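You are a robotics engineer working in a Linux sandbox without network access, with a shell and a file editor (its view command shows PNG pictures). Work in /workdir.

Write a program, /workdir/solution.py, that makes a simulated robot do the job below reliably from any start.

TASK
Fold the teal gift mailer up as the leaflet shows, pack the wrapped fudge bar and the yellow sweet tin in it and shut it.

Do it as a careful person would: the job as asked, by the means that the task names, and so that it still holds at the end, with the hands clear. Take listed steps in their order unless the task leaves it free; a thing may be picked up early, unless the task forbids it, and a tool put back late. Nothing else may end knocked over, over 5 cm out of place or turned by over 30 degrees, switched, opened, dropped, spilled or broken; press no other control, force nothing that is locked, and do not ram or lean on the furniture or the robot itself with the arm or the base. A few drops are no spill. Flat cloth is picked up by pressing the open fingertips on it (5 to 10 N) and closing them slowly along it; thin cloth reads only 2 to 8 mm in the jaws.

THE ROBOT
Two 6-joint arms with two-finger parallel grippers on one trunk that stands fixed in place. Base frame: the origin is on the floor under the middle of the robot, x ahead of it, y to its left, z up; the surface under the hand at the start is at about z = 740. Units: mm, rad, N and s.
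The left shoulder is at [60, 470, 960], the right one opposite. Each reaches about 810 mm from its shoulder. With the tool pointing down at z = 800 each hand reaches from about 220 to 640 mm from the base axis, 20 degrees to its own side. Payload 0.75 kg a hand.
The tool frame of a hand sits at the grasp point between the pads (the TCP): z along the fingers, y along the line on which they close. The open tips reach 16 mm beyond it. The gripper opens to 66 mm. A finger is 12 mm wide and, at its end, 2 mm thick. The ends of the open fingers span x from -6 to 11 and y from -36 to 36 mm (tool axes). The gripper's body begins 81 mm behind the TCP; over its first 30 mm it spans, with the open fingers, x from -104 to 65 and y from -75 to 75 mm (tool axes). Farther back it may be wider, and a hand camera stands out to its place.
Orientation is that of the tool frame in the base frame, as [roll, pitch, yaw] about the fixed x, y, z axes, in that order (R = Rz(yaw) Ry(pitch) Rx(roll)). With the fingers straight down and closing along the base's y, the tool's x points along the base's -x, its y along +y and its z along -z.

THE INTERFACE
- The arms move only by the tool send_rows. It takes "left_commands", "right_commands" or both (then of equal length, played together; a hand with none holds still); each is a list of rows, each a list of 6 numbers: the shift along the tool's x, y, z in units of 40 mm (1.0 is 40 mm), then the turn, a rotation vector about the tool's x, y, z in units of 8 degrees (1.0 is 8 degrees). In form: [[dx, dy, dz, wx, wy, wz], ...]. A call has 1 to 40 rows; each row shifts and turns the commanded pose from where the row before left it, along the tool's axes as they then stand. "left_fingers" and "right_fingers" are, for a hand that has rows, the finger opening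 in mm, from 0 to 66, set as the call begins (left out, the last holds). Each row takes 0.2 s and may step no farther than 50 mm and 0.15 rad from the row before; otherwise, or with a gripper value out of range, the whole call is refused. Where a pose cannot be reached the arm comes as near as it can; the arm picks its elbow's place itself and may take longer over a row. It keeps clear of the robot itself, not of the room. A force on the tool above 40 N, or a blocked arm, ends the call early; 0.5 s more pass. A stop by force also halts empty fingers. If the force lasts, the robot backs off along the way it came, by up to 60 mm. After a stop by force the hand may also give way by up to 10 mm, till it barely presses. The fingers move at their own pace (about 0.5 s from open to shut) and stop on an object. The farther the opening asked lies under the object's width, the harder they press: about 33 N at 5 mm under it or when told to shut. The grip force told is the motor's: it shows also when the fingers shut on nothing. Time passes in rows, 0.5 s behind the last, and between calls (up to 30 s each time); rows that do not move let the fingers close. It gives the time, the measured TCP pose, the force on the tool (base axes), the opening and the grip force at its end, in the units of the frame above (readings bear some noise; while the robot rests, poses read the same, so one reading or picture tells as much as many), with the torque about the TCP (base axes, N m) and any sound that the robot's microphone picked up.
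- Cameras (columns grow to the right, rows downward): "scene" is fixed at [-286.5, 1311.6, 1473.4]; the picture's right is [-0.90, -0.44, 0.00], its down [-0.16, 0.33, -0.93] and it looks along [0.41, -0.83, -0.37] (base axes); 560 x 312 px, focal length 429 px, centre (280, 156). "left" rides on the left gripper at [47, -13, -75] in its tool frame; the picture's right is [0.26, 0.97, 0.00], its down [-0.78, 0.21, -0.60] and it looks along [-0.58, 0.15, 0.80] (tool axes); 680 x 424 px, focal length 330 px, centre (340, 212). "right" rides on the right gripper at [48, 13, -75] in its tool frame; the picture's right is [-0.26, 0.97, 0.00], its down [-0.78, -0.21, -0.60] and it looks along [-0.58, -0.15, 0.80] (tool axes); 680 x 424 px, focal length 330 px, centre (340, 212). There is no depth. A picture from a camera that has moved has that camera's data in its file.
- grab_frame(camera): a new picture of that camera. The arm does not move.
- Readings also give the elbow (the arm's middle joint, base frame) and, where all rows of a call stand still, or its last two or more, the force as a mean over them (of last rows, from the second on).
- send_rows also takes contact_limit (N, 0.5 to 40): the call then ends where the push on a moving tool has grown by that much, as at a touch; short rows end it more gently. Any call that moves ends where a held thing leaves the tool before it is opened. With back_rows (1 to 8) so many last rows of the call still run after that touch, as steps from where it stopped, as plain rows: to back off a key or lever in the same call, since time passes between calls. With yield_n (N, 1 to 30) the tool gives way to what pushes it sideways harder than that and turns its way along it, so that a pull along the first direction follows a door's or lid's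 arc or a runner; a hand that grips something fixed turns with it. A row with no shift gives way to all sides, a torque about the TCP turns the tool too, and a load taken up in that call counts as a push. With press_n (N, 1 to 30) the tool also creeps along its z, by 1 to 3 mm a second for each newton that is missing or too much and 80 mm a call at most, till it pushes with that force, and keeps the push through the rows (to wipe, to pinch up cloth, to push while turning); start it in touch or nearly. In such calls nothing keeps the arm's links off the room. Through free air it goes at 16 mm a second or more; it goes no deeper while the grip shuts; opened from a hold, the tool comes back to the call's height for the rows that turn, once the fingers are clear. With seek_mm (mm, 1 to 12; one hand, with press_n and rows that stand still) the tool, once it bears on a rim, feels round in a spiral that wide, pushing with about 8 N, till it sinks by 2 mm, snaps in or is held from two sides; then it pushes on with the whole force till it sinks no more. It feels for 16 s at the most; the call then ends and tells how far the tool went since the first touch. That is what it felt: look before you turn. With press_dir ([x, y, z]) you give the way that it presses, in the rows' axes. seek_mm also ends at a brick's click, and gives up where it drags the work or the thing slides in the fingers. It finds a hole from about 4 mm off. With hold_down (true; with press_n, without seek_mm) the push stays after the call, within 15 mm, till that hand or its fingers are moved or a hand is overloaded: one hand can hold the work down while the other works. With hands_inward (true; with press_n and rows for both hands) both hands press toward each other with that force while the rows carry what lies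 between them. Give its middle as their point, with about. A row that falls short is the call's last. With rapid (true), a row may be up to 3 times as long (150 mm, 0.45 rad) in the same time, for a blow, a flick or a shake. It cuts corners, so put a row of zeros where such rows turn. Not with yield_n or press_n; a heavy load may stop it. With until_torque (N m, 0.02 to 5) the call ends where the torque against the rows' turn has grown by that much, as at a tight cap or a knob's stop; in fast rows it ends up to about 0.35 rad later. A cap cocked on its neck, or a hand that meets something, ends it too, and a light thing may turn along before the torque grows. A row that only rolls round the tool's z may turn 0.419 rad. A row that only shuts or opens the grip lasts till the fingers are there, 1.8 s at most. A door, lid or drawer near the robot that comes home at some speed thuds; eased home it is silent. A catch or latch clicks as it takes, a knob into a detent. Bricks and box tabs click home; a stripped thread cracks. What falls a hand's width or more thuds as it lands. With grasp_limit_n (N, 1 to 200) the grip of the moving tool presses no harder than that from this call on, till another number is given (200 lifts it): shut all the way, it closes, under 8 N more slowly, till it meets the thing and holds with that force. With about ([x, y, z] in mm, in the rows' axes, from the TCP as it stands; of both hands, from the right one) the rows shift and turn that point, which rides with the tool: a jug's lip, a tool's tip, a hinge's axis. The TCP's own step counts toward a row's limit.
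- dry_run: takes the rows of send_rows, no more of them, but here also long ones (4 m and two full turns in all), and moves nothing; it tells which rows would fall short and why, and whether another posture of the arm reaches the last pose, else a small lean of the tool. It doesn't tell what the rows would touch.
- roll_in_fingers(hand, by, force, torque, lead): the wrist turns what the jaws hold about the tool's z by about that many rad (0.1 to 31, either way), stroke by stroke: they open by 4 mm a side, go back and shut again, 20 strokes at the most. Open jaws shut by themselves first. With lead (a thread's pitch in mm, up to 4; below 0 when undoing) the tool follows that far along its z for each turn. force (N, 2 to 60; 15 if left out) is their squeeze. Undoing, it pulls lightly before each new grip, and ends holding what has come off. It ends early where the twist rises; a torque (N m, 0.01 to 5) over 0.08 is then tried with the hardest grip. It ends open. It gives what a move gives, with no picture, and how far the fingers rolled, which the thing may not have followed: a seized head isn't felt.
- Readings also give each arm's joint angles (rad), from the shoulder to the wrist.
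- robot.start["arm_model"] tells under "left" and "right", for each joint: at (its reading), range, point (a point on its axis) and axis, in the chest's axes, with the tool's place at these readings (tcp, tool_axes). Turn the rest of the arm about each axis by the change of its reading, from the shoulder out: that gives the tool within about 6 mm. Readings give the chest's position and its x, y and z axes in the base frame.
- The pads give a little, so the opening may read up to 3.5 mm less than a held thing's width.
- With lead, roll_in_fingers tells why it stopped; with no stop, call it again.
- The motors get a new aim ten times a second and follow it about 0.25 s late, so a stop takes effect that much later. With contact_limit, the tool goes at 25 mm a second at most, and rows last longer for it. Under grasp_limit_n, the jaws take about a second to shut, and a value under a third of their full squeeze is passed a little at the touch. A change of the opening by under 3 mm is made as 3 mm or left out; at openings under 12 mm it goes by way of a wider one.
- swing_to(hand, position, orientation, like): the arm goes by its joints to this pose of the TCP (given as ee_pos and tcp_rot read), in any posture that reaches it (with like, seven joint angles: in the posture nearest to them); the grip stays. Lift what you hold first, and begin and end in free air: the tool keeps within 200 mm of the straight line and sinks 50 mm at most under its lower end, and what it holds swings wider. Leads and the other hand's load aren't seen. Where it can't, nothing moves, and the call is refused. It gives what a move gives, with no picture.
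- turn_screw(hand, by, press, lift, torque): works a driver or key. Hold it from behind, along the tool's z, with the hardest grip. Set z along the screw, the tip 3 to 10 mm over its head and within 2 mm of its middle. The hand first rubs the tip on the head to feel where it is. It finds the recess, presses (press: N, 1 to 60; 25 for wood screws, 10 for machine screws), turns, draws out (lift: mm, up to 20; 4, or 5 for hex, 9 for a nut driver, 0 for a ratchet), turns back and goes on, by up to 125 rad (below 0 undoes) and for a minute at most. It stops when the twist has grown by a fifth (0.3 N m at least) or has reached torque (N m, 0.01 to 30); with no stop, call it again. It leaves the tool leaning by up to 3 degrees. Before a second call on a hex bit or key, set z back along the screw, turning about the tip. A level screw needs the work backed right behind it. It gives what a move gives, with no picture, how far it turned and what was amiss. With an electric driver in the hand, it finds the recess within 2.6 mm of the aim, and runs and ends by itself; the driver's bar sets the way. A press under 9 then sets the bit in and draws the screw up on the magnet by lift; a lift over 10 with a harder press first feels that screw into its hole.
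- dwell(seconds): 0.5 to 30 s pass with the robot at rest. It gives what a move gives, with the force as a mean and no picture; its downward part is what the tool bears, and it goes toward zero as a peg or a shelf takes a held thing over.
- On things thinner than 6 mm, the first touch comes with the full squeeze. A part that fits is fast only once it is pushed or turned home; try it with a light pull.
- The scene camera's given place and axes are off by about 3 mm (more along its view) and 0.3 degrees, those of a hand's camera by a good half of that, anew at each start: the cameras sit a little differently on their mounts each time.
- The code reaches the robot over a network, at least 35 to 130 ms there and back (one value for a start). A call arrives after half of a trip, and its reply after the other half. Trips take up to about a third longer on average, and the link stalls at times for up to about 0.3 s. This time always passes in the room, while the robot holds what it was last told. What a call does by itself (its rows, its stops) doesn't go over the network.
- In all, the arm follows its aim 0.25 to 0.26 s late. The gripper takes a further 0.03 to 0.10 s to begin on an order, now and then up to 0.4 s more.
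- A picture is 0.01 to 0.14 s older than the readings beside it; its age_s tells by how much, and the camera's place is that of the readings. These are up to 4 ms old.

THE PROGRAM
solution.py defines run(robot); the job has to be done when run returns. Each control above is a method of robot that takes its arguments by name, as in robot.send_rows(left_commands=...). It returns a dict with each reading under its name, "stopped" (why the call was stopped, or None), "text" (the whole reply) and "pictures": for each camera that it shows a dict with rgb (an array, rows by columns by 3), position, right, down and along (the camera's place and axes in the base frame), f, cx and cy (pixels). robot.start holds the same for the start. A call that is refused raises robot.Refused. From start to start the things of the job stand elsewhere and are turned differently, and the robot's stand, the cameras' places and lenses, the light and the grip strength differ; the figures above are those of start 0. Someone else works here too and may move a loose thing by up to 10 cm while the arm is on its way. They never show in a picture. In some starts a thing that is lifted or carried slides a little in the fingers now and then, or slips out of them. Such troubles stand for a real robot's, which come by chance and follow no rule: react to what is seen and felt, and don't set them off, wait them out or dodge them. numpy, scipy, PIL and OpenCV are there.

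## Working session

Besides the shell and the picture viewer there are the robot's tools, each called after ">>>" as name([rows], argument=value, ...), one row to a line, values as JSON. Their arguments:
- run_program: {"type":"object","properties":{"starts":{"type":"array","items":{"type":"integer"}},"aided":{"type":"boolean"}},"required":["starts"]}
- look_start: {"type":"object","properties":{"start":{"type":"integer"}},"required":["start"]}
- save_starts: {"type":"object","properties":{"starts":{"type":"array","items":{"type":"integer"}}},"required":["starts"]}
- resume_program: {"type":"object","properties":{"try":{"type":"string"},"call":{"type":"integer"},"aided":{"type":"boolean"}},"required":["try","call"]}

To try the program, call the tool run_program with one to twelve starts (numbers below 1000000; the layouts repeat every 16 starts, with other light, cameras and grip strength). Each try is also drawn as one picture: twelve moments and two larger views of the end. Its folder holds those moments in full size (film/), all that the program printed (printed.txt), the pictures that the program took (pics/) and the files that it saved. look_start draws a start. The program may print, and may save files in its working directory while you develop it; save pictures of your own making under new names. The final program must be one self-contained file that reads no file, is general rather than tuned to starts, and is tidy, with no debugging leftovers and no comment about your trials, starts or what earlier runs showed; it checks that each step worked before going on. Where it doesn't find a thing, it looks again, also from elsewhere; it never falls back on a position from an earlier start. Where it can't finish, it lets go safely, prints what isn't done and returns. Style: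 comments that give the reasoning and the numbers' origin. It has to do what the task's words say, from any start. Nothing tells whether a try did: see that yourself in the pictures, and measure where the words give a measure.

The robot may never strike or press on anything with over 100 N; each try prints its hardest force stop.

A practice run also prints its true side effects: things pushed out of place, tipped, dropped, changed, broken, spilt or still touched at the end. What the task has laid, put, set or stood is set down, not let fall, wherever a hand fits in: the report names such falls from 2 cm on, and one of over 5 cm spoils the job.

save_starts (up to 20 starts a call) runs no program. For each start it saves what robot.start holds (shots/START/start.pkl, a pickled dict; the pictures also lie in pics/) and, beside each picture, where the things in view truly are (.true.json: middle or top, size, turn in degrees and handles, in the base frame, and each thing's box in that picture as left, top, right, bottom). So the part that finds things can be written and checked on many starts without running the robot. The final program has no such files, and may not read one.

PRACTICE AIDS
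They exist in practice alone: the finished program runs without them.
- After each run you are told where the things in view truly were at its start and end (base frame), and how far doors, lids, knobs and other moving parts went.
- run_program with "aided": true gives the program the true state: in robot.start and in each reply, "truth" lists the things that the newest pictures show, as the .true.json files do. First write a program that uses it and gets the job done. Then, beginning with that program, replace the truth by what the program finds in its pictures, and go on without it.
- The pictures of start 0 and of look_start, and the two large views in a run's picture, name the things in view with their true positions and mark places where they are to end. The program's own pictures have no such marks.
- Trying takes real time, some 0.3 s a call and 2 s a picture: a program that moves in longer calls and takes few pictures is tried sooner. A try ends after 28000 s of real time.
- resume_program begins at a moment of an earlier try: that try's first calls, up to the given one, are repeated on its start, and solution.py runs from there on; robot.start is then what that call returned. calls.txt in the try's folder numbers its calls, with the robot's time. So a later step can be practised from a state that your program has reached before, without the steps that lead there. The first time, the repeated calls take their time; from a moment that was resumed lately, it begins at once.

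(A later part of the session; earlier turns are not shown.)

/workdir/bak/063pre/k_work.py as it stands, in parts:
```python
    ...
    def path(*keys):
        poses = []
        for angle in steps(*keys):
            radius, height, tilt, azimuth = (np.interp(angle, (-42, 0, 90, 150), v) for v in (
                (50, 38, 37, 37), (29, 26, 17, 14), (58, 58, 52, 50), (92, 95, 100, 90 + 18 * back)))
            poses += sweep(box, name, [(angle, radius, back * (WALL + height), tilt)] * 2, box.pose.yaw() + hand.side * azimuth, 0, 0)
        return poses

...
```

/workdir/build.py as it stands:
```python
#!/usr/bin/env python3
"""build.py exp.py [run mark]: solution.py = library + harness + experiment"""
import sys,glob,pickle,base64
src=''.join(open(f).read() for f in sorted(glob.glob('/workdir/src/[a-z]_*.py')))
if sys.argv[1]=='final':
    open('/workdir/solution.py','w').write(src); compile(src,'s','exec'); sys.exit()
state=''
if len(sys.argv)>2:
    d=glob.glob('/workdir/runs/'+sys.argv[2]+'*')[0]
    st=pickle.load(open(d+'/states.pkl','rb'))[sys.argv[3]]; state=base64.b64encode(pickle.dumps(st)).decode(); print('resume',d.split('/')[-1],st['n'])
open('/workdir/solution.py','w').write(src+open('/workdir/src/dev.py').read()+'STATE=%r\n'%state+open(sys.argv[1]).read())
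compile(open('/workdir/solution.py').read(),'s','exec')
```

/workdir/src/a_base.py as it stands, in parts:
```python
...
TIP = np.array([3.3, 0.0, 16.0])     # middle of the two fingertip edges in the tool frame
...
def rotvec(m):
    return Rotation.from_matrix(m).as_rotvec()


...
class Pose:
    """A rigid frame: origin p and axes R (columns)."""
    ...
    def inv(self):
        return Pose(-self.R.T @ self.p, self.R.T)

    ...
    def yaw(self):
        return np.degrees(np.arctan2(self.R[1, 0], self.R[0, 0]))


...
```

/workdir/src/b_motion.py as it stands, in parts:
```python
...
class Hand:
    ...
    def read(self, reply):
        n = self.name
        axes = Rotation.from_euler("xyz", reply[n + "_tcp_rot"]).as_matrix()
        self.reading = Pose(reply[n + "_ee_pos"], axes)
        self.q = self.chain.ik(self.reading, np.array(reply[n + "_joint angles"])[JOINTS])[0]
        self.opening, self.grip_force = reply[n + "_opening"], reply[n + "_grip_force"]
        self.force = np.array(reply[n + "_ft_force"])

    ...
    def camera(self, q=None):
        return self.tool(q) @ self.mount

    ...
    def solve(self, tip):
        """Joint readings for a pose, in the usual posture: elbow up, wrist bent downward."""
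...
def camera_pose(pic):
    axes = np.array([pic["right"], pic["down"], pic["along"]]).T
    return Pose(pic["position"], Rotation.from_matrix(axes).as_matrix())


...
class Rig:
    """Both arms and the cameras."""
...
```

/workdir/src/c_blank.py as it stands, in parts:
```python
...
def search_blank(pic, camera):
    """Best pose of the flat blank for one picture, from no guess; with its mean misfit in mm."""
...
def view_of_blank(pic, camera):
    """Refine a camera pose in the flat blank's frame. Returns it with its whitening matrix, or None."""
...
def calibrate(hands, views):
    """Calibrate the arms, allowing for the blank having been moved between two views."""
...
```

```bash
cd /workdir && cat src/d_survey.py; sed -n 60,222p src/c_blank.py; cat src/f_route.py; ls tools exp
```

```text
# ---------------------------------------------------------------- finding the blank, calibrating the arms

AIRSPACE = (250, -270, 860), (450, 330, 1050)     # for looking round: clear of the platform and the leaflet


def parked(hand):
    """Out of the other hand's way, high enough for the lid and the leaflet."""
    return Pose((300, hand.side * 300 - 80, 1030), DOWN)


def viewpoint(hand, target, R, distance):
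    """The fingertip pose with axes R whose camera looks at target from so far."""
    camera = target - R @ hand.mount.R[:, 2] * distance
    return Pose(camera + R @ (TIP - hand.mount.p), R)


def overlook(hand, target, distance, yaw=0):
    """The steepest view of target that the arm reaches."""
    for pitch in range(30, -41, -10):
        pose = viewpoint(hand, target, rz(yaw) @ ry(pitch) @ DOWN, distance)
        pose.p = np.clip(pose.p, *AIRSPACE)
        if hand.reaches(pose):
            break
    return pose


def find_blank(rig):
    """A first idea of where the blank lies: the scene camera tells the right hand where to look."""
    scene = rig.robot.start["pictures"]["scene"]
    guess, _ = search_blank(scene, camera_pose(scene))
    spots = [vec(380, y, TABLE) for y in (-150, 0, -280)]      # a sweep over the table, if that fails
    for spot in ([guess @ (40, 0, 0)] if guess else []) + spots:
        pose = overlook(rig.right, spot, 370)
        travel(rig, {rig.left: parked(rig.left), rig.right: pose}, rest=2)
        pic = rig.look(rig.right)
        found, score = search_blank(pic, rig.right.camera(pic["q"]))
        if score < 5 and card_and_wood(pic)[0].sum() > 25000:     # half of the blank, at this distance
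            return found
    raise Failed("the mailer was not found")


def plan_views(hand, target, count):
    """Joint angles of the views of target that together tell the most about the arm's errors."""
    options = []
    for yaw in range(-105, 106, 30):
        for pitch in (-25, 0, 25, 50):
            for roll in (-40, -15, 15, 40):
                R = rz(yaw) @ ry(pitch) @ rx(roll) @ DOWN
                pose = viewpoint(hand, target, R, 270)
                pose.p = np.clip(pose.p, *AIRSPACE)
                camera = Pose(pose @ -TIP, R) @ hand.mount
                sight = (target - camera.p) @ camera.R
                # the target within 18 degrees of the picture's middle, and seen from at least 38 above the table
                if sight[2] < 0.95 * np.linalg.norm(sight) or unit(target - camera.p)[2] > -0.62:
                    continue
                q = hand.solve(pose)[0]
                wrist = hand.chain.links(q)[1][4]
                if hand.reaches(pose) and abs(q[3]) < 1.7 and abs(q[5]) < 2.6 and wrist[2] > 950:
                    options.append((q, view_jacobian(hand, q, target)))
    knowledge, chosen = np.eye(14), []
    while options and len(chosen) < count:
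        best = int(np.argmax([np.linalg.slogdet(knowledge + jac.T @ jac)[1] for _, jac in options]))
        q, jac = options.pop(best)
        knowledge += jac.T @ jac
        chosen.append(q)
    tour = [hand.aim]
    while chosen:
        tour.append(chosen.pop(int(np.argmin([np.abs(q - tour[-1]).max() for q in chosen]))))
    return tour[1:]


def view_jacobian(hand, q, target):
    """How each of an arm's errors shifts (mm) and turns (0.3 degrees) the target in the camera's eyes."""
    tool, points, axes = hand.chain.links(q)
    eye, none = tool @ hand.mount.p, np.zeros(3)
    columns = [np.r_[np.cross(a, target - p), a] for p, a in zip(points, axes)]
    columns += [np.r_[a, none] for a in tool.R.T] + [np.r_[np.cross(a, target - eye), a] for a in tool.R.T]
    columns += [np.r_[a, none] for a in np.eye(3)[:2]]
    return np.array(columns).T * ERROR_SPREAD * np.repeat([1, 200], 3)[:, None]


def survey(rig):
    """Calibrate both arms on the flat blank, from seven views each, and note where it lies."""
    for _ in range(3):
        blank, views = find_blank(rig), []
        for hand in (rig.right, rig.left):
            other = rig.other(hand)
            travel(rig, {other: parked(other)})
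            for q in plan_views(hand, blank @ (35, 0, 0), 7):
                travel(rig, {hand: hand.tip(q)}, rest=3)
                pic = rig.look(hand)
                camera = hand.camera(pic["q"])
                view = view_of_blank(pic, blank.inv() @ camera)
                if view is None:                         # it may have been moved
                    found = search_blank(pic, camera)[0]
                    view = found and view_of_blank(pic, found.inv() @ camera)
                    blank = found if view else blank
                if view:
                    views.append((pic, *view))
        if all(sum(v[0]["hand"] is h for v in views) >= 5 for h in rig.hands):
            blank, misfit_per_view = calibrate(rig.hands, views)
            if misfit_per_view < 20:                     # about 6 when all is well
                rig.box = Mailer(blank)
                return
    raise Failed("the arms could not be calibrated on the blank")
        for sign in (1, -1):
            uv, _ = project(finger_corners(sign, pic["opening"]), pic["hand"].mount, pic)
            cv2.fillConvexPoly(mask, cv2.convexHull(np.clip(uv, -5000, 5000).astype("i4")), 1)
        mask = cv2.dilate(mask, cv2.getStructuringElement(cv2.MORPH_ELLIPSE, (2 * margin + 1,) * 2))
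    return mask > 0


def card_and_wood(pic):
    """Masks of the mailer (without the leaflet's small drawings) and of what clearly is not card."""
    soft = cv2.GaussianBlur(pic["rgb"], (0, 0), 1.2)
    teal, bright, seen = tealness(soft), soft.max(-1), ~finger_mask(pic)
    card = ndi.binary_opening((teal > 0.25) & (bright > 30) & seen, np.ones((3, 3)))
    labels, _ = ndi.label(card)
    sizes = np.bincount(labels.ravel())
    sizes[0] = 0
    return (sizes > 0.1 * sizes.max())[labels] & card, (teal < -0.05) & (bright > 50) & seen


def outline_distance():
    """Signed distance to the blank's outline, as a function of points in its frame."""
    mask = np.zeros((900, 900), "u1")
    cv2.fillPoly(mask, [np.round((OUTLINE[:, ::-1] + 450) * 16).astype("i4")], 1, shift=4)
    field = ndi.distance_transform_edt(1 - mask) - ndi.distance_transform_edt(mask)
    return lambda p: ndi.map_coordinates(field, (p[:, :2] + 450).T, order=1, mode="nearest")


DISTANCE = outline_distance()


def blank_rays(pic):
    """Rays through the card's rim, through the card, and through the wood around it."""
    card, wood = card_and_wood(pic)
    rim = card & ~ndi.binary_erosion(card, border_value=1) & ndi.binary_dilation(wood, iterations=4)
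    around = wood & (ndi.distance_transform_edt(~card) < 40)
    return [rays(pixels_of(m, n), pic) for m, n in ((rim, 300), (card, 200), (around, 200))]


def misfit(rim, card, wood):
    """How far rim points lie off the outline, card points outside it and wood points inside it."""
    return np.r_[DISTANCE(rim), np.maximum(DISTANCE(card), 0), np.minimum(DISTANCE(wood), 0)]


def search_blank(pic, camera):
    """Best pose of the flat blank for one picture, from no guess; with its mean misfit in mm."""
    points = [on_plane(r, camera, TABLE + CARD) for r in blank_rays(pic)]
    if len(points[0]) < 100:
        return None, np.inf
    middle = np.median(points[1], 0)

    def residual(x):
        back = flat(*x).inv()
        return misfit(*(back @ p for p in points))

    seeds = [(*(middle - rz(yaw) @ (dx, dy, 0))[:2], yaw)
             for yaw in range(-180, 180, 12) for dx in range(-60, 181, 30) for dy in range(-120, 121, 30)]
    seeds.sort(key=lambda x: np.minimum(np.abs(residual(x)), 40).mean())
    fits = [least_squares(residual, x, loss="cauchy", f_scale=6, max_nfev=25).x for x in seeds[:5]]
    scores = [np.minimum(np.abs(residual(x)), 20).mean() for x in fits]
    return flat(*fits[int(np.argmin(scores))]), min(scores)


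def nudged(camera, x):
    """A camera pose shifted by x[:3] mm and turned by x[3:] / 300 rad, which moves the view alike."""
    return Pose(camera.p + x[:3], rot(x[3:] / 300) @ camera.R)


def rim_points(step=3.0):
    """Points along the blank's outline, with their outward normals."""
    points, normals = [], []
    for a, b in zip(OUTLINE, np.roll(OUTLINE, -1, 0)):
        along, length = unit(b - a), np.linalg.norm(b - a)
        for u in np.arange(2, length - 1.9, step):
            points.append((*(a + along * u), CARD))
            normals.append((along[1], -along[0], 0))
    return np.array(points), np.array(normals)


def find_rim(pic, camera, points, normals, reach):
    """Where card turns to wood along each normal, within reach pixels of where it is expected."""
    uv, depth = project(points, camera, pic)
    along = project(points + np.cross(normals, UP), camera, pic)[0] - uv
    across = np.c_[along[:, 1], -along[:, 0]] / np.maximum(np.linalg.norm(along, axis=1), 1e-6)[:, None]
    across *= np.sign(((project(points + normals, camera, pic)[0] - uv) * across).sum(1))[:, None]
    ticks = np.arange(-reach - 3, reach + 3.01, 0.5)
    grid = (uv[:, None] + across[:, None] * ticks[:, None]).astype("f4")
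    line = cv2.remap(cv2.GaussianBlur(pic["rgb"].astype("f4"), (0, 0), 0.7), grid, None, cv2.INTER_LINEAR)
    hidden = cv2.remap(finger_mask(pic).astype("u1"), grid, None, cv2.INTER_NEAREST, borderValue=1).any(1)
    teal, colour = tealness(line), line[..., 1:].mean(-1) - line[..., 0]
    half = (colour[:, :2].mean(1) + colour[:, -2:].mean(1)) / 2
    k, i = np.argmax(colour < half[:, None], 1).clip(1), np.arange(len(uv))
    offset = ticks[k - 1] + 0.5 * (colour[i, k - 1] - half) / (colour[i, k - 1] - colour[i, k] + 1e-6)
    good = (depth > 0) & ~hidden & (teal[:, 0] > 0.2) & (teal[:, -1] < 0) & (np.abs(offset) <= reach)
    return points[good], (uv + across * offset[:, None])[good], across[good]


def view_of_blank(pic, camera):
    """Refine a camera pose in the flat blank's frame. Returns it with its whitening matrix, or None."""
    directions = blank_rays(pic)
    if len(directions[0]) < 100:
        return None

    def rough(x):
        cam = nudged(camera, x)
        return np.r_[misfit(*(on_plane(d, cam, CARD) for d in directions)), x[:3] / 5, x[3:] / 8]

    x = np.zeros(6)
    for scale in (20, 6, 2):
        x = least_squares(rough, x, loss="cauchy", f_scale=scale, x_scale=5, max_nfev=25).x
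    camera = nudged(camera, x)
    for reach in (8, 4, 2.5):
        points, found, across = find_rim(pic, camera, *rim_points(), reach)
        if len(points) < 100:
            return None
        fit = least_squares(lambda x: ((project(points, nudged(camera, x), pic)[0] - found) * across).sum(1),
                            np.zeros(6), loss="cauchy", f_scale=reach / 5)
        camera = nudged(camera, fit.x)
    if np.median(np.abs(fit.fun)) > 0.8:
        return None
    # Errors along one edge go together, so they count as 1.5 px each; the readings add 0.5 mm.
    spread = np.linalg.inv(fit.jac.T @ fit.jac + 1e-4 * np.eye(6)) * 1.5 ** 2 + np.diag([0.25] * 3 + [0.1] * 3)
    return camera, np.linalg.cholesky(np.linalg.inv(spread)).T


# Likely size of an arm's errors: six joint zeros, the camera's shift and turn on its mount (the
# task sheet's figures), and the shift of the arm's foot.
ERROR_SPREAD = np.r_[np.radians([1, 0.7, 0.7, 3, 3, 3]), [2] * 3, np.radians([0.25] * 3), [2.5] * 2]


def fit_arms(hands, views, breaks):
    """Fit joint zeros, camera mounts and the blank's poses to views (picture, camera, whitening).

    The blank lies anew from each view in breaks on. Returns its last pose and the misfit of the whole.
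    """
    def apply(x):
        for hand, y in zip(hands, x[:28].reshape(2, 14) * ERROR_SPREAD):
            hand.zero, hand.shift = y[:6], vec(y[12], y[13], 0)
            hand.mount = Pose(hand.mount0.p + y[6:9], rot(y[9:12]) @ hand.mount0.R)
        return [flat(*b) for b in x[28:].reshape(-1, 3)]

    def residual(x):
        blanks, out = apply(x), []
        for i, (pic, seen, whiten) in enumerate(views):
            camera = blanks[np.searchsorted(breaks, i, "right")].inv() @ pic["hand"].camera(pic["q"])
            out.append(whiten @ np.r_[camera.p - seen.p, 300 * rotvec(camera.R @ seen.R.T)])
        return np.r_[np.ravel(out), x[:28]]

    guesses = [camera_pose(views[i][0]) @ views[i][1].inv() for i in [0] + breaks]
    start = np.r_[np.zeros(28), np.ravel([(*g.p[:2], g.yaw()) for g in guesses])]
    fit = least_squares(residual, start, method="lm", ftol=1e-3)
    return apply(fit.x)[-1], 2 * fit.cost


def calibrate(hands, views):
    """Calibrate the arms, allowing for the blank having been moved between two views."""
    breaks, cost = [], fit_arms(hands, views, [])[1]
    while cost > 9 * len(views) and len(breaks) < 2:       # six numbers a view, each off by about 1
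        tries = [sorted(breaks + [i]) for i in range(1, len(views)) if i not in breaks]
        costs = [fit_arms(hands, views, t)[1] for t in tries]
        if min(costs) > cost - 30:                         # three more unknowns explain about 3 by chance
            break
        breaks, cost = tries[int(np.argmin(costs))], min(costs)
    blank, cost = fit_arms(hands, views, breaks)
    return blank, cost / len(views)


# ---------------------------------------------------------------- ways through free air

def block(x, y, z, pose=Pose((0, 0, 0), np.eye(3))):
    """An obstacle: its inverse frame and its lower and upper corner."""
    return (pose.inv(), *np.array([x, y, z], float).T)


FAR = 2000
ROOM = [      # measured in the cameras' pictures, with about 20 mm to spare
    block((-FAR, FAR), (-FAR, FAR), (0, TABLE + 20)),                          # the work top with what lies on it
    block((-FAR, 180), (-FAR, FAR), (0, 850)),                                 # the robot's platform
    block((745, FAR), (-FAR, FAR), (0, FAR)),                                  # the wall
    block((680, FAR), (225, FAR), (0, 885)),                                   # the window sill
    block((0, FAR), (-FAR, -305), (-FAR, 340), Pose((400, 0, TABLE), ry(31))),     # the leaflet's corner
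]
FAST = 170                                     # mm/s; 0.136 rad a row where a radian counts as 250 mm
LEVER = vec(450, 500, 400, 150, 220, 100)      # mm that the hand sweeps for a radian of each joint


def balls(hand, q, opening):
    """Centres and radii of balls that cover a hand and its arm, from the task sheet's measures."""
    tool, joints, _ = hand.chain.links(q + hand.zero)
    parts = [(2, sign * (opening / 2 + y), z, r) for sign in (1, -1)
             for y, z, r in ((1, 11, 6), (4, 0, 8), (8, -16, 13), (12, -36, 19), (16, -60, 26))]
    parts += [(-4, y, -96, 29) for y in (-56, -28, 0, 28, 56)]
    parts += [(0, 0, -145, 40), (0, 0, -200, 40), (-81, 0, -110, 36), (-45, 0, -120, 22)]
    parts += [(53, -13 * hand.side, -86, 20)]
    parts = np.array(parts, float)
    arm = np.vstack([np.linspace(joints[4], joints[2], 7)[1:], np.linspace(joints[2], joints[1], 5)[1:-1]])
    return np.vstack([tool @ parts[:, :3], arm]) + hand.shift, np.r_[parts[:, 3], [35] * len(arm)]


def body(hand):
    """The balls of an arm where it is told to be."""
    return balls(hand, hand.aim, hand.opening)


def obstacles(box):
    """The room and the mailer's panels, as arrays for clearance()."""
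    blocks = list(ROOM)
    for name in PANELS if box else ():
        outline = PANELS[name][3]
        blocks.append((box.frame(name).inv(), outline.min(0), outline.max(0)))
    return [np.array(column) for column in zip(*((b.R, b.p, lo, hi) for b, lo, hi in blocks))]


def apart(own, other):
    """The least distance between two arms' balls."""
    return (np.linalg.norm(own[0][:, None] - other[0], axis=2) - own[1][:, None] - other[1]).min()


def clearance(own, blocks, other):
    """The least distance of an arm's balls from the blocks and from the other arm's balls."""
    centres, radii = own
    R, p, lo, hi = blocks
    local = R @ centres.T + p[..., None]
    outside = np.maximum(lo[..., None] - local, local - hi[..., None])
    distance = np.linalg.norm(np.maximum(outside, 0), axis=1) + np.minimum(outside.max(1), 0)
    return min((distance - radii).min(), apart(own, other) - 10)


def has_room(rig, hand, tip, margin):
    """Whether the open hand reaches a pose with a margin to everything."""
    return hand.reaches(tip) and clearance(
        balls(hand, hand.solve(tip)[0], 66), obstacles(rig.box), body(rig.other(hand))) > margin


def route(rig, hand, tip, opening):
    """Key poses to tip that keep a margin from everything: a random tree search in joint space."""
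    goal, err = hand.solve(tip)
    if err > 3:
        raise Failed("the %s hand cannot reach %s" % (hand.name, np.round(tip.p)))
    blocks, other = obstacles(rig.box), body(rig.other(hand))
    ends = np.array([hand.aim, goal])
    margin = 25 if rig.box else 50            # till the mailer is found, the arms are not calibrated either
    room = np.array([clearance(balls(hand, q, opening), blocks, other) for q in ends])

    def length(d):
        return np.linalg.norm(d * LEVER, axis=-1)

    def linked(a, b):
        for u in random.permutation(np.linspace(0, 1, int(length(b - a) / 15) + 2)[1:]):
            q = a + (b - a) * u
            needed = min(margin, *(room - 2 + 0.12 * length(ends - q)))      # near its ends, as tight as they are
            if clearance(balls(hand, q, opening), blocks, other) < needed:
                return False
        return True

    def nearest(tree, q):
        return tree[int(np.argmin(length(np.array([way[-1] for way in tree]) - q)))]

    random = np.random.default_rng(0)
    trees, found = [[[q]] for q in ends], linked(*ends) and list(ends)
    for i in range(0 if found else 3000):
        q = ends[0] + (ends[1] - ends[0]) * random.uniform(-0.1, 1.1)
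        q = np.clip(q + random.normal(size=6) * vec(0.4, 0.35, 0.45, 0.4, 0.4, 0.5), *hand.easy)
        way = nearest(trees[i % 2], q)
        q = way[-1] + (q - way[-1]) * min(1, random.uniform(30, 200) / length(q - way[-1]))
        if linked(way[-1], q):
            trees[i % 2].append(way + [q])
            rest = nearest(trees[1 - i % 2], q)
            if linked(q, rest[-1]):
                found = (way + [q] + rest[::-1])[::1 - 2 * (i % 2)]
                break
    if not found:
        raise Failed("no free way for the %s hand" % hand.name)
    poses = []
    while len(found) > 1:                     # cut the corners that can be cut
        last = next(k for k in range(len(found) - 1, 0, -1) if k == 1 or linked(found[0], found[k]))
        count = int(np.abs(found[last] - found[0]).max() / 0.08) + 2
        poses += [hand.tip(q) for q in np.linspace(found[0], found[last], count)[1:]]
        found = found[last:]
    return poses[:-1] + [tip]


def travel(rig, poses, fingers=None, rest=1):
    """Through free air to {hand: pose}, one hand after the other; an idle hand that is in the way is parked."""
    fingers = fingers or {}

    def blocked(hand):
        other = rig.other(hand)
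        return apart(balls(hand, hand.solve(poses[hand])[0], 66), balls(other, other.aim, 66)) < 40

    order = sorted(poses, key=blocked)
    first = rig.other(order[0])
    if blocked(order[0]) and not first.holds:
        rig.move({first: route(rig, first, parked(first), first.opening)}, FAST, free=True)
    for hand in order:
        opening = {hand: fingers[hand]} if hand in fingers else {}
        if not opening and max(hand.goal().gap(poses[hand])) < 0.1:
            continue
        way = route(rig, hand, poses[hand], max([hand.opening, *opening.values()]))
        rig.move({hand: way}, FAST, opening, free=True, rest=rest)


def park(rig):
    travel(rig, {hand: parked(hand) for hand in rig.hands})


def back_off(rig, hand):
    """After trouble: take the load off, set down what is carried, open a little and draw back."""
    rig.move({hand: hand.tip()}, 60)
    # only the bar and the tin are over 30 wide; they are lowered till the hand lags by 5 mm, which is a few N
    while hand.grip_force > 1.5 and hand.opening > 30 and hand.error()[2] < 5 and hand.tip().p[2] > TABLE + 8:
        rig.move({hand: hand.goal().moved(-UP * 4)}, 40, rest=1)
    rig.grip({hand: min(hand.opening + 14, 66)}, 2, grasp_limit_n=200)
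    hand.holds = None
    for distance in (80, 40):
        if hand.reaches(backed(hand.goal(), distance)) and hand.goal().p[2] < TABLE + 200:
            rig.move({hand: backed(hand.goal(), distance).moved(UP * 10)}, 80)
            break


def withdraw(rig, hands):
    """Back off with each hand, whatever becomes of the other."""
    for hand in hands:
        with suppress(Failed):
            back_off(rig, hand)


def attempt(rig, *actions):
    """Do actions in turn and tell whether they ran to their end; if not, hands that hold nothing are drawn back."""
    try:
        for action in actions:
            action()
    except Failed:
        withdraw(rig, [hand for hand in rig.hands if not hand.holds])
        return False
    return True
exp:
all.py
e1.py
e10.py
e11.py
e12.py
e13.py
e14.py
e15.py
e16.py
e17.py
e18.py
e19.py
e2.py
e20.py
e21.py
e22.py
e23.py
e24.py
e3.py
e4.py
e5.py
e6.py
e7.py
e8.py
e9.py
lib.py
part.py
pop.py
site.py

tools:
c1.py
c2.py
c3.py
c4.py
c5.py
c6.py
c7.py
clash.py
corr.py
ed.py
f1.py
f2.py
f3.py
f4.py
f5.py
fit0.py
geo.py
jumps.py
k1.py
kin.py
labels.py
lag.py
lag2.py
ld.py
lg.py
locks.py
lq.py
mock.py
mont.py
reach_items.py
s1.py
t1.py
t2.py
tab.py
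tab2.py
```

```bash
cd /workdir && cat tools/mont.py; python3 - <<'E'
from PIL import Image
d='runs/064_start102/pics/'
ns=['578_left','589_right','591_right','602_left','620_right','622_right']
im=Image.new('RGB',(1360,1272))
for i,n in enumerate(ns): im.paste(Image.open(d+n+'.png'),((i%2)*680,(i//2)*424))
im.save('v/f102.png')
E
cat runs/064_start102/pics/589_right.json
```

```text
import sys
from PIL import Image, ImageDraw
# mont.py out cols scale [rot] files...
out=sys.argv[1]; cols=int(sys.argv[2]); sc=float(sys.argv[3]); fs=sys.argv[4:]
ims=[]
for f in fs:
    im=Image.open(f).convert('RGB')
    if ('_left' in f or '_right' in f) and 'film' not in f: im=im.rotate(180)
    im=im.resize((int(im.width*sc),int(im.height*sc)),Image.LANCZOS)
    ImageDraw.Draw(im).text((3,3),f.split('/')[-1],fill=(255,0,0))
    ims.append(im)
w=max(i.width for i in ims);h=max(i.height for i in ims)
M=Image.new('RGB',(w*cols,h*((len(ims)+cols-1)//cols)))
for i,im in enumerate(ims): M.paste(im,((i%cols)*w,(i//cols)*h))
M.save(out)
{"position": [159.6, -40.0, 1018.3], "right": [-0.5211, 0.8535, -0.0093], "down": [0.4802, 0.3022, 0.8235], "along": [0.7057, 0.4246, -0.5672], "f": 330.3, "cx": 340.0, "cy": 212.0, "age_s": 0.021}
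```

View /workdir/v/f102.png

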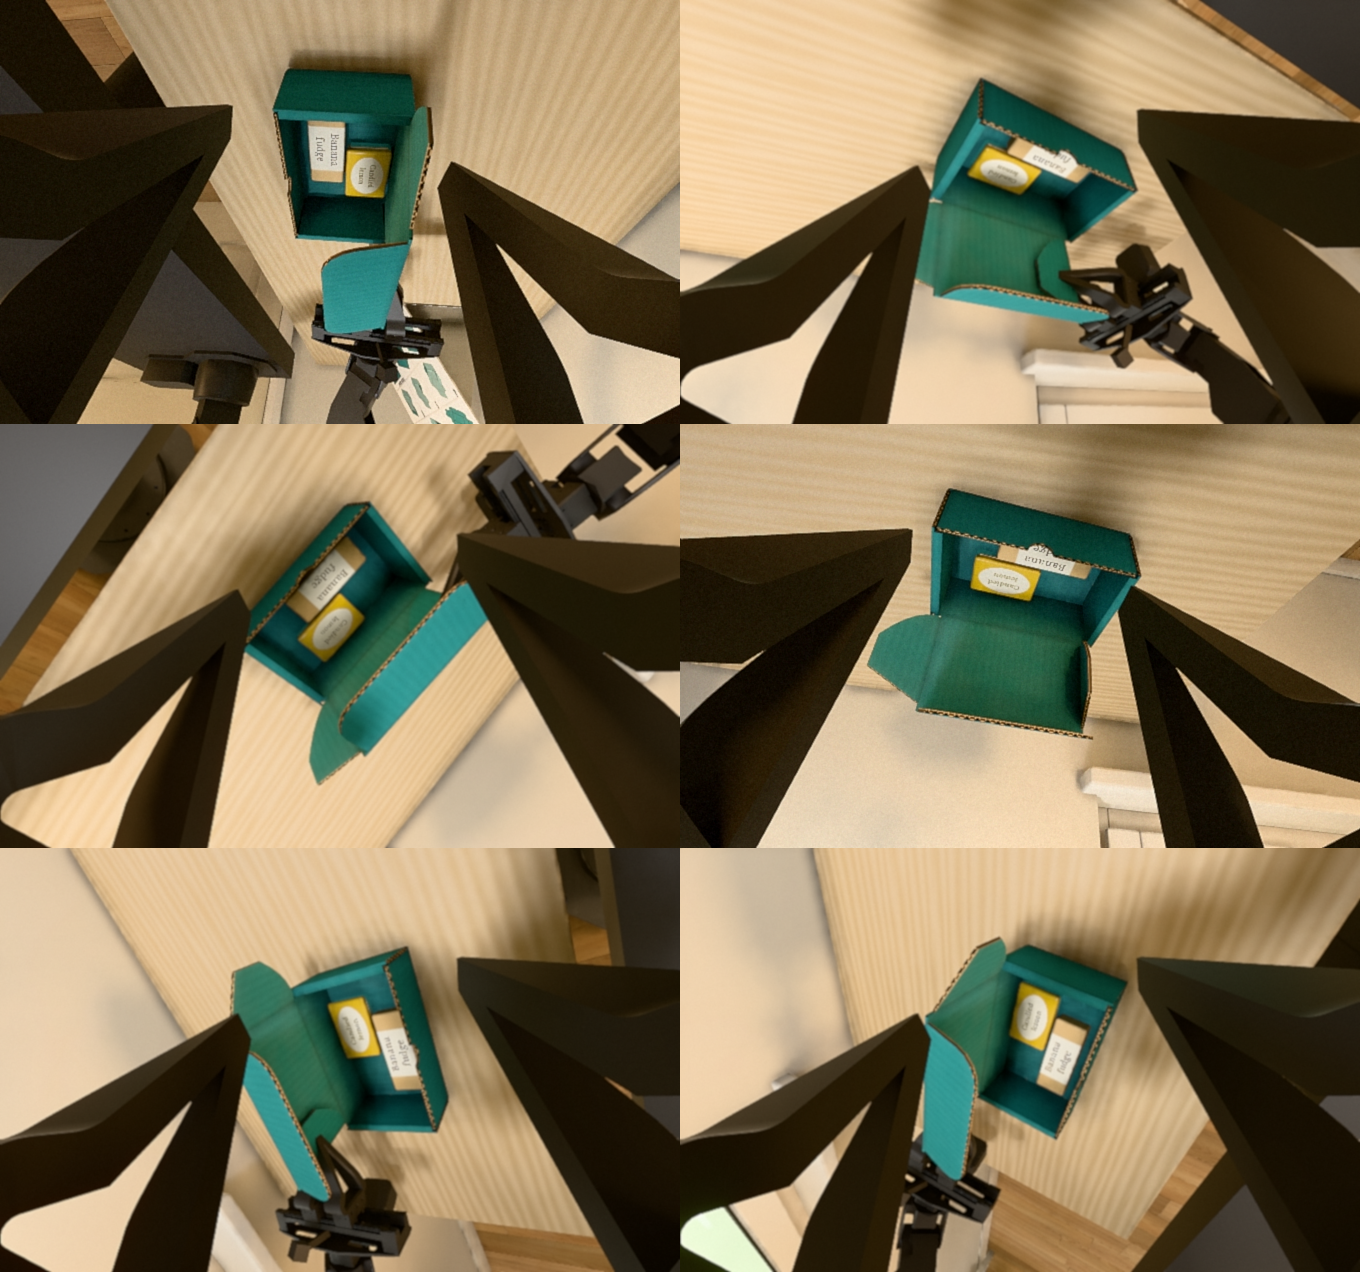

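```bash
cd /workdir && cat tools/mock.py | head -80; cat m.sh; ls shots; grep -a "calibration\|gauge" runs/065*/log.txt runs/063*/log.txt | cut -d/ -f2-
```

```text
"""kinematic dry run of solution.py: reach, joint limits, clearance of hands from table, platform and each other"""
import sys,pickle,json,os,io,contextlib; sys.path.insert(0,'/workdir')
import numpy as np, solution as S
from solution import *
from scipy.spatial import cKDTree
def boxpts(x,y,z,st=8):
    g=np.stack(np.meshgrid(*[np.linspace(a,b,max(2,int((b-a)/st)+1)) for a,b in (x,y,z)],indexing='ij'),-1)
    m=np.ones(g.shape[:3],bool); m[1:-1,1:-1,1:-1]=False; return g[m]
def hand_points(side,opening):
    P={}
    f=[]
    for sg in (1,-1):
        c=finger_corners(sg,opening).reshape(3,4,3)
        for a,b in ((0,1),(1,2)):
            for u in np.linspace(0,1,12):
                q=c[a]*(1-u)+c[b]*u
                for v in np.linspace(0,1,5):
                    for w in (0,.5,1): f.append((q[0]*(1-v)+q[2]*v)*(1-w)+(q[1]*(1-v)+q[3]*v)*w)
    P['fingers']=np.array(f)
    P['rail']=np.vstack([boxpts((-30,22),(-75,75),(-112,-81)),boxpts((-25,25),(-opening/2-27,opening/2+27),(-85,-66)),boxpts((-30,25),(-35,35),(-180,-112))])
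    P['d405']=np.vstack([boxpts((-104,-58),(-22,22),(-135,-84)),boxpts((-60,-30),(-15,15),(-135,-105))])
    P['cam']=np.vstack([boxpts((42,65),(-side*13-12,-side*13+12),(-98,-74)),boxpts((20,45),(-side*13-4,-side*13+4),(-96,-86))])
    P['wrist']=boxpts((-25,25),(-25,25),(-235,-180))
    return P
class Mock:
    Refused=Exception
    def __init__(s,start):
        s.start=start; s.ch={h:Chain(start,h) for h in ('left','right')}; s.q={h:s.ch[h].at.copy() for h in s.ch}; s.cmd={h:s.ch[h].tool for h in s.ch}; s.op={h:66 for h in s.ch}; s.t=0; s.n=0; s.hands=None; s.trace=[]
    def reply(s):
        r=dict(stopped=None,text='',t=s.t)
        for h in s.ch:
            T=s.ch[h].fk(s.q[h]); r.update({h+'_ee_pos':T.p,h+'_tcp_rot':Rotation.from_matrix(T.R).as_euler('xyz'),h+'_joint angles':np.insert(s.q[h],2,0),h+'_opening':s.op[h],h+'_ft_force':[0,0,0],h+'_grip_force':0})
        return r
    def send_rows(s,**k):
        s.n+=1; cnt=max(len(k.get(h+'_commands',[])) for h in s.ch); warn={}
        for i in range(cnt):
            pts={}; body={}
            for h in s.ch:
                s.op[h]=k.get(h+'_fingers',s.op[h])
                if h+'_commands' in k:
                    r=np.array(k[h+'_commands'][i]); s.cmd[h]=s.cmd[h]@Pose(r[:3]*40,rot(r[3:]*np.radians(8))); q,e=s.ch[h].ik(s.cmd[h],s.q[h])
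                    if e>2: warn[h+' short']=round(e)
                    if np.abs(q-s.q[h]).max()>.45: warn[h+' jump']=round(np.abs(q-s.q[h]).max(),2)
                    if abs(q[4])<.15: warn[h+' singular']=round(q[4],2)
                    if q[2]<.55: warn[h+' stretched']=min(warn.get(h+' stretched',9),round(q[2],2))
                    lim=np.minimum(q-s.ch[h].range[:,0],s.ch[h].range[:,1]-q)
                    if lim.min()<.06: warn[h+' limit%d'%lim.argmin()]=min(warn.get(h+' limit%d'%lim.argmin(),9),round(lim.min(),2))
                    s.q[h]=q
                H=getattr(s.hands,h) if s.hands else None
                T=H.tool(s.q[h]) if H else s.ch[h].fk(s.q[h]); P=hand_points(1 if h=='left' else -1,s.op[h]); L=s.ch[h].links(s.q[h])[1]
                W={a:T@b for a,b in P.items()}; W['fore']=(np.linspace(L[2],L[4],20)[:,None]+np.vstack([np.eye(3),-np.eye(3)])*25).reshape(-1,3)
                for a,p in W.items():
                    if a!='fingers' and p[:,2].min()<TABLE+8: warn[h+' '+a+' table']=min(warn.get(h+' '+a+' table',99),round(p[:,2].min()-TABLE))
                    d=np.maximum(p[:,0]-190,np.maximum(p[:,2]-855,770-p[:,2])).min()
                    if d<10: warn[h+' '+a+' platform']=min(warn.get(h+' '+a+' platform',99),round(d))
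                    for nm,d in (('sill',np.maximum.reduce([680-p[:,0],225-p[:,1],p[:,2]-885]).min()),('wall',(745-p[:,0]).min()),('leaflet',np.maximum.reduce([(400+.6*(p[:,2]-740)-p[:,0])*.86,p[:,1]+305,p[:,2]-1030]).min())):
                        if d<10: warn[h+' '+a+' '+nm]=min(warn.get(h+' '+a+' '+nm,99),round(d))
                body[h]=np.vstack([v for a,v in W.items() if a!='fingers'])
                pts[h]=np.vstack(list(W.values()))
            if s.hands and s.hands.box and os.environ.get('BOX'):
                for h in s.ch:
                    if h+'_commands' not in k: continue
                    for n in PANELS:
                        o=PANELS[n][3]; loc=s.hands.box.frame(n).inv()@body[h]; near=loc[(np.abs(loc[:,2]-1.4)<12)&(loc[:,:2]>o.min(0)[:2]-12).all(1)&(loc[:,:2]<o.max(0)[:2]+12).all(1)]
                        for p in near:
                            d=np.hypot(max(0,-cv2.pointPolygonTest(o[:,:2].astype('f4'),(float(p[0]),float(p[1])),True)),p[2]-1.4)
                            if d<12: warn[h,n]=min(warn.get((h,n),99),round(d))
            d=cKDTree(pts['left']).query(pts['right'],distance_upper_bound=40)[0].min()
            if d<15: warn['hands']=min(warn.get('hands',99),round(d))
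            s.t+=.2
        s.t+=.55
        if warn: print('   !! call',s.n,warn)
        return s.reply()
    def dwell(s,seconds): s.n+=1; s.t+=seconds; return s.reply()
    def grab_frame(s,camera):
        s.n+=1; pic=dict(s.start['pictures'][camera])
        if camera!='scene':
            h=getattr(s.hands,camera); c=s.ch[camera].fk(s.q[camera])@h.mount0; pic.update(position=c.p,right=c.R[:,0],down=c.R[:,1],along=c.R[:,2])
        return dict(stopped=None,text='',pictures={camera:pic})
def loaded(s,tip,force,point=None):
#!/bin/bash
cd /workdir; ./build.py "$@" && python3 tools/mock.py ${ST:-13} 2>&1 | grep -a -o '!!.*\|.*Err.*\|.*Fail.*\|mock.*\|  File.*' | cut -c1-250 | awk '{k=$0; sub(/call [0-9]+/,"",k); if(k!=p) print; p=k}' | tail -30
0
1
10
11
12
13
14
15
2
3
4
5
6
7
8
9
065_start101/log.txt:calibration 14 9.0
065_start101/log.txt:gauge [-3.4 -1.3  0. ] 0.6
065_start102/log.txt:calibration 14 198.0
065_start102/log.txt:calibration 14 6.0
065_start102/log.txt:gauge [-2.5  1.1  0. ] 0.0
065_start105/log.txt:calibration 14 7.1
065_start105/log.txt:gauge [-2.7 -2.2  0. ] 0.3
065_start106/log.txt:calibration 14 6.0
065_start106/log.txt:gauge [-3. -0.  0.] 0.6
063_start12/log.txt:calibration 14 5.8
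063_start12/log.txt:gauge [ 2.7 -0.3  0. ] -0.0
063_start17/log.txt:calibration 14 6.6
063_start17/log.txt:gauge [5.8 3.1 0. ] -0.1
063_start18/log.txt:calibration 14 5.4
063_start18/log.txt:gauge [-7.3 -1.4  0. ] 0.5
063_start21/log.txt:calibration 14 8.9
063_start21/log.txt:gauge [-4.3 -1.9  0. ] 0.7
063_start23/log.txt:calibration 14 7.0
063_start23/log.txt:gauge [ 3.4 -0.4  0. ] -0.2
063_start30/log.txt:calibration 14 4.6
063_start30/log.txt:gauge [-0.8  1.3  0. ] 0.1
063_start31/log.txt:calibration 14 6.3
063_start31/log.txt:gauge [-1.9 -3.2  0. ] 0.6
063_start35/log.txt:calibration 14 9.4
063_start35/log.txt:gauge [7.7 2.2 0. ] -0.8
063_start42/log.txt:calibration 14 4.7
063_start42/log.txt:gauge [-3.9 -1.3  0. ] 0.8
063_start45/log.txt:calibration 14 5.1
063_start45/log.txt:gauge [5.1 2.5 0. ] 0.4
```

>>> save_starts(starts=[102,105,106])

```text
shots/102: start.pkl, pics/000_scene.true.json, pics/000_right.true.json, pics/000_left.true.json
shots/105: start.pkl, pics/000_scene.true.json, pics/000_right.true.json, pics/000_left.true.json
shots/106: start.pkl, pics/000_scene.true.json, pics/000_right.true.json, pics/000_left.true.json
```

```bash
cd /workdir && cat > tools/recal.py <<'E'
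"""redo the calibration of an unaided try from its saved pictures"""
import sys,pickle,json,glob,os
sys.path.insert(0,'/workdir')
import numpy as np
from PIL import Image
src=''.join(open(f).read() for f in sorted(glob.glob('/workdir/src/[a-z]_*.py'))); exec(src)
np.set_printoptions(suppress=True,linewidth=200,precision=1)
def load(rig,run,name,opening=66):
    j=json.load(open(f'{run}/pics/{name}.json')); hand=rig.left if 'left' in name else rig.right
    pic=dict(j,rgb=np.array(Image.open(f'{run}/pics/{name}.png').convert('RGB')))
    reading=camera_pose(pic)@hand.mount0.inv()
    z,s=hand.zero,hand.shift; hand.zero,hand.shift=np.zeros(6),np.zeros(3)
    q=hand.solve(Pose(reading@TIP,reading.R))[0]; hand.zero,hand.shift=z,s
    pic.update(hand.lens,hand=hand,q=q,opening=opening); return pic
class R: pass
def new_rig(st):
    r=R(); r.start=pickle.load(open(f'/workdir/shots/{st}/start.pkl','rb')); return Rig(r)
def names(run): return [os.path.basename(f)[:-4] for f in sorted(glob.glob(run+'/pics/*.png')) if not os.path.basename(f).startswith('000')]
def recal(rig,run,ns):
    pic=load(rig,run,ns[0]); blank=search_blank(pic,rig.right.camera(pic['q']))[0]; views=[]
    for n in ns[1:15]:
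        pic=load(rig,run,n); camera=pic['hand'].camera(pic['q']); view=view_of_blank(pic,blank.inv()@camera)
        if view is None:
            found=search_blank(pic,camera)[0]; view=found and view_of_blank(pic,found.inv()@camera); blank=found if view else blank
        if view: views.append((pic,*view))
    blank,c=calibrate(rig.hands,views)
    print('calib',len(views),round(c,1),blank.p,round(blank.yaw(),1))
    for h in rig.hands: print('  ',h.name,np.degrees(h.zero),h.shift,h.mount.p-h.mount0.p,np.degrees(rotvec(h.mount.R@h.mount0.R.T)))
    for pic,seen,w in views:
        b=pic['hand'].camera(pic['q'])@seen.inv(); print('     ',pic['hand'].name,b.p,np.degrees(rotvec(b.R)))
    return views
E
cat > /tmp/a.py <<'E'
exec(open('/workdir/tools/recal.py').read())
for run in ('runs/064_start102','runs/065_start102'):
    rig=new_rig(102); ns=names(run); print(run)
    recal(rig,run,ns); recal(rig,run,ns[15:])
E
python3 /tmp/a.py
```

```text
runs/064_start102
calib 14 179.2 [ 370.9 -166.6  740. ] 2.1
   left [-0.9 -0.1 -0.1  2.3 -0.6  2.2] [-0.4  1.1  0. ] [-1.1 -0.5 -0.2] [ 0.1 -0.2 -0. ]
   right [-2.1 -0.1 -1.   5.   1.5  0.9] [ 0.4 -1.1  0. ] [ 0.3 -3.5  2.7] [ 0.6 -0.9  0.1]
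      right [ 374.5 -172.8  741.2] [ 0.5 -2.4  3.1]
      right [ 370.1 -172.9  744.1] [0.  0.2 3.2]
      right [ 377.2 -166.8  742.9] [ 0.1 -1.8  2.5]
      right [443.6 -84.1 740.8] [-1.8  8.   2.8]
      right [ 370.6 -166.   744.6] [ 1.9 -0.6  1.5]
      right [ 370.3 -166.   742.4] [0.  0.4 2.1]
      right [ 371.6 -164.2  740.9] [-0.3  0.4  2. ]
      left [ 370.9 -166.3  740.6] [0.  0.2 2.1]
      left [ 370.9 -166.7  740.4] [ 0.  -0.   2.1]
      left [ 370.2 -167.4  741. ] [ 0.6 -0.1  2.3]
      left [ 370.9 -165.3  740.1] [-0.2  0.1  1.8]
      left [ 370.5 -166.5  739.6] [-0.1 -0.   2.2]
      left [ 370.7 -166.8  740.1] [-0.1 -0.1  2.2]
      left [ 370.5 -168.4  741. ] [0.7 0.1 2.4]
calib 14 6.8 [ 365.1 -168.4  740. ] 1.5
   left [-0.4 -0.2  0.   2.4 -0.5  2. ] [-0.4  1.9  0. ] [-1.4  0.   0.3] [ 0.1 -0.2 -0. ]
   right [-1.3 -0.6  0.5  4.9  0.6  2.7] [ 0.4 -1.9  0. ] [ 0.3 -2.4  0.9] [ 0.1 -0.1  0.1]
      right [ 366.5 -166.7  741.5] [-0.6 -0.6  2.2]
      right [ 365.3 -167.1  740.8] [-0.2 -0.4  1.8]
      right [ 365.6 -167.7  739.1] [-0.2 -0.2  1.3]
      right [ 364.5 -168.7  738.8] [ 0.3 -0.   1.5]
      right [ 365.2 -167.9  741.1] [-0.1 -0.4  1.4]
      right [ 365.7 -169.3  739.4] [0.3 0.  2. ]
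      right [ 364.8 -168.8  738.6] [ 0.3 -0.2  1.7]
      left [ 365.3 -168.2  740.1] [-0.1  0.1  1.4]
      left [ 365.1 -168.3  740.2] [0.  0.1 1.6]
      left [ 364.5 -169.1  741.1] [ 0.6 -0.3  1.7]
      left [ 365.2 -168.3  739.3] [-0.  -0.   1.6]
      left [ 365.1 -168.7  739.8] [-0.  -0.1  1.6]
      left [ 365.1 -168.7  739.4] [-0.2 -0.2  1.5]
      left [ 364.7 -170.   740.9] [0.8 0.  1.9]
runs/065_start102
calib 14 198.1 [ 371.1 -166.4  740. ] 2.1
   left [-0.9 -0.1 -0.1  2.3 -0.6  2.2] [-0.4  1.4  0. ] [-1.3 -0.4 -0.1] [ 0.1 -0.1 -0. ]
   right [-2.1 -0.  -1.1  5.   1.5  0.9] [ 0.4 -1.4  0. ] [-0.1 -2.8  2.8] [ 0.8 -0.9  0. ]
      right [ 374.6 -171.3  739. ] [ 0.4 -1.8  3.3]
      right [ 370.6 -173.8  743.9] [0.  0.3 3.2]
      right [ 378.3 -167.   743.2] [ 0.  -1.8  2.6]
      right [444.7 -84.1 741.3] [-1.9  7.9  2.7]
      right [ 370.9 -165.8  744.8] [ 2.  -0.8  1.5]
      right [ 370.4 -165.7  742. ] [0.  0.3 2.1]
      right [ 372.  -163.9  740.5] [-0.4  0.3  2.1]
      left [ 371.1 -166.2  740.6] [0.  0.2 2.1]
      left [ 371.  -166.4  740.3] [-0.  -0.   2.2]
      left [ 370.7 -166.8  741.1] [ 0.6 -0.2  2.2]
      left [ 371.1 -165.4  740.1] [-0.3  0.1  1.8]
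      left [ 371.  -166.3  739.7] [-0.1 -0.   2.2]
      left [ 370.8 -166.6  740. ] [-0.1 -0.1  2.2]
      left [ 370.6 -168.   741. ] [0.7 0.1 2.4]
calib 14 6.0 [ 365.9 -168.9  740. ] 1.6
   left [-0.4 -0.1 -0.1  2.4 -0.6  2. ] [-0.4  1.5  0. ] [-1.3 -0.3  0.3] [ 0.1 -0.2 -0. ]
   right [-1.5 -0.6  0.4  4.8  0.7  2.6] [ 0.4 -1.5  0. ] [ 0.7 -2.4  1.4] [ 0.2 -0.2  0.1]
      right [ 365.4 -168.5  739.7] [-0.1  0.3  1.5]
      right [ 366.  -169.3  739.1] [ 0.2 -0.1  1.5]
      right [ 364.7 -167.9  739.9] [-0.1 -0.5  1.2]
      right [ 366.6 -169.3  739.4] [ 0.2 -0.1  1.9]
      right [ 365.4 -168.6  738.7] [ 0.1 -0.1  1.8]
      right [ 367.1 -167.5  741.7] [-0.5 -0.6  2.2]
      right [ 366.1 -168.1  740.9] [-0.3 -0.3  1.8]
      left [ 366.2 -168.7  740.1] [-0.1  0.1  1.5]
      left [ 366.  -169.1  740.1] [0.  0.1 1.6]
      left [ 365.5 -169.7  741.1] [ 0.6 -0.3  1.7]
      left [ 365.9 -167.9  739.7] [-0.2 -0.   1.3]
      left [ 365.8 -169.   739.5] [-0.1 -0.1  1.6]
      left [ 365.7 -169.3  739.7] [-0.1 -0.2  1.7]
      left [ 365.4 -170.4  741.1] [0.6 0.  1.9]
```

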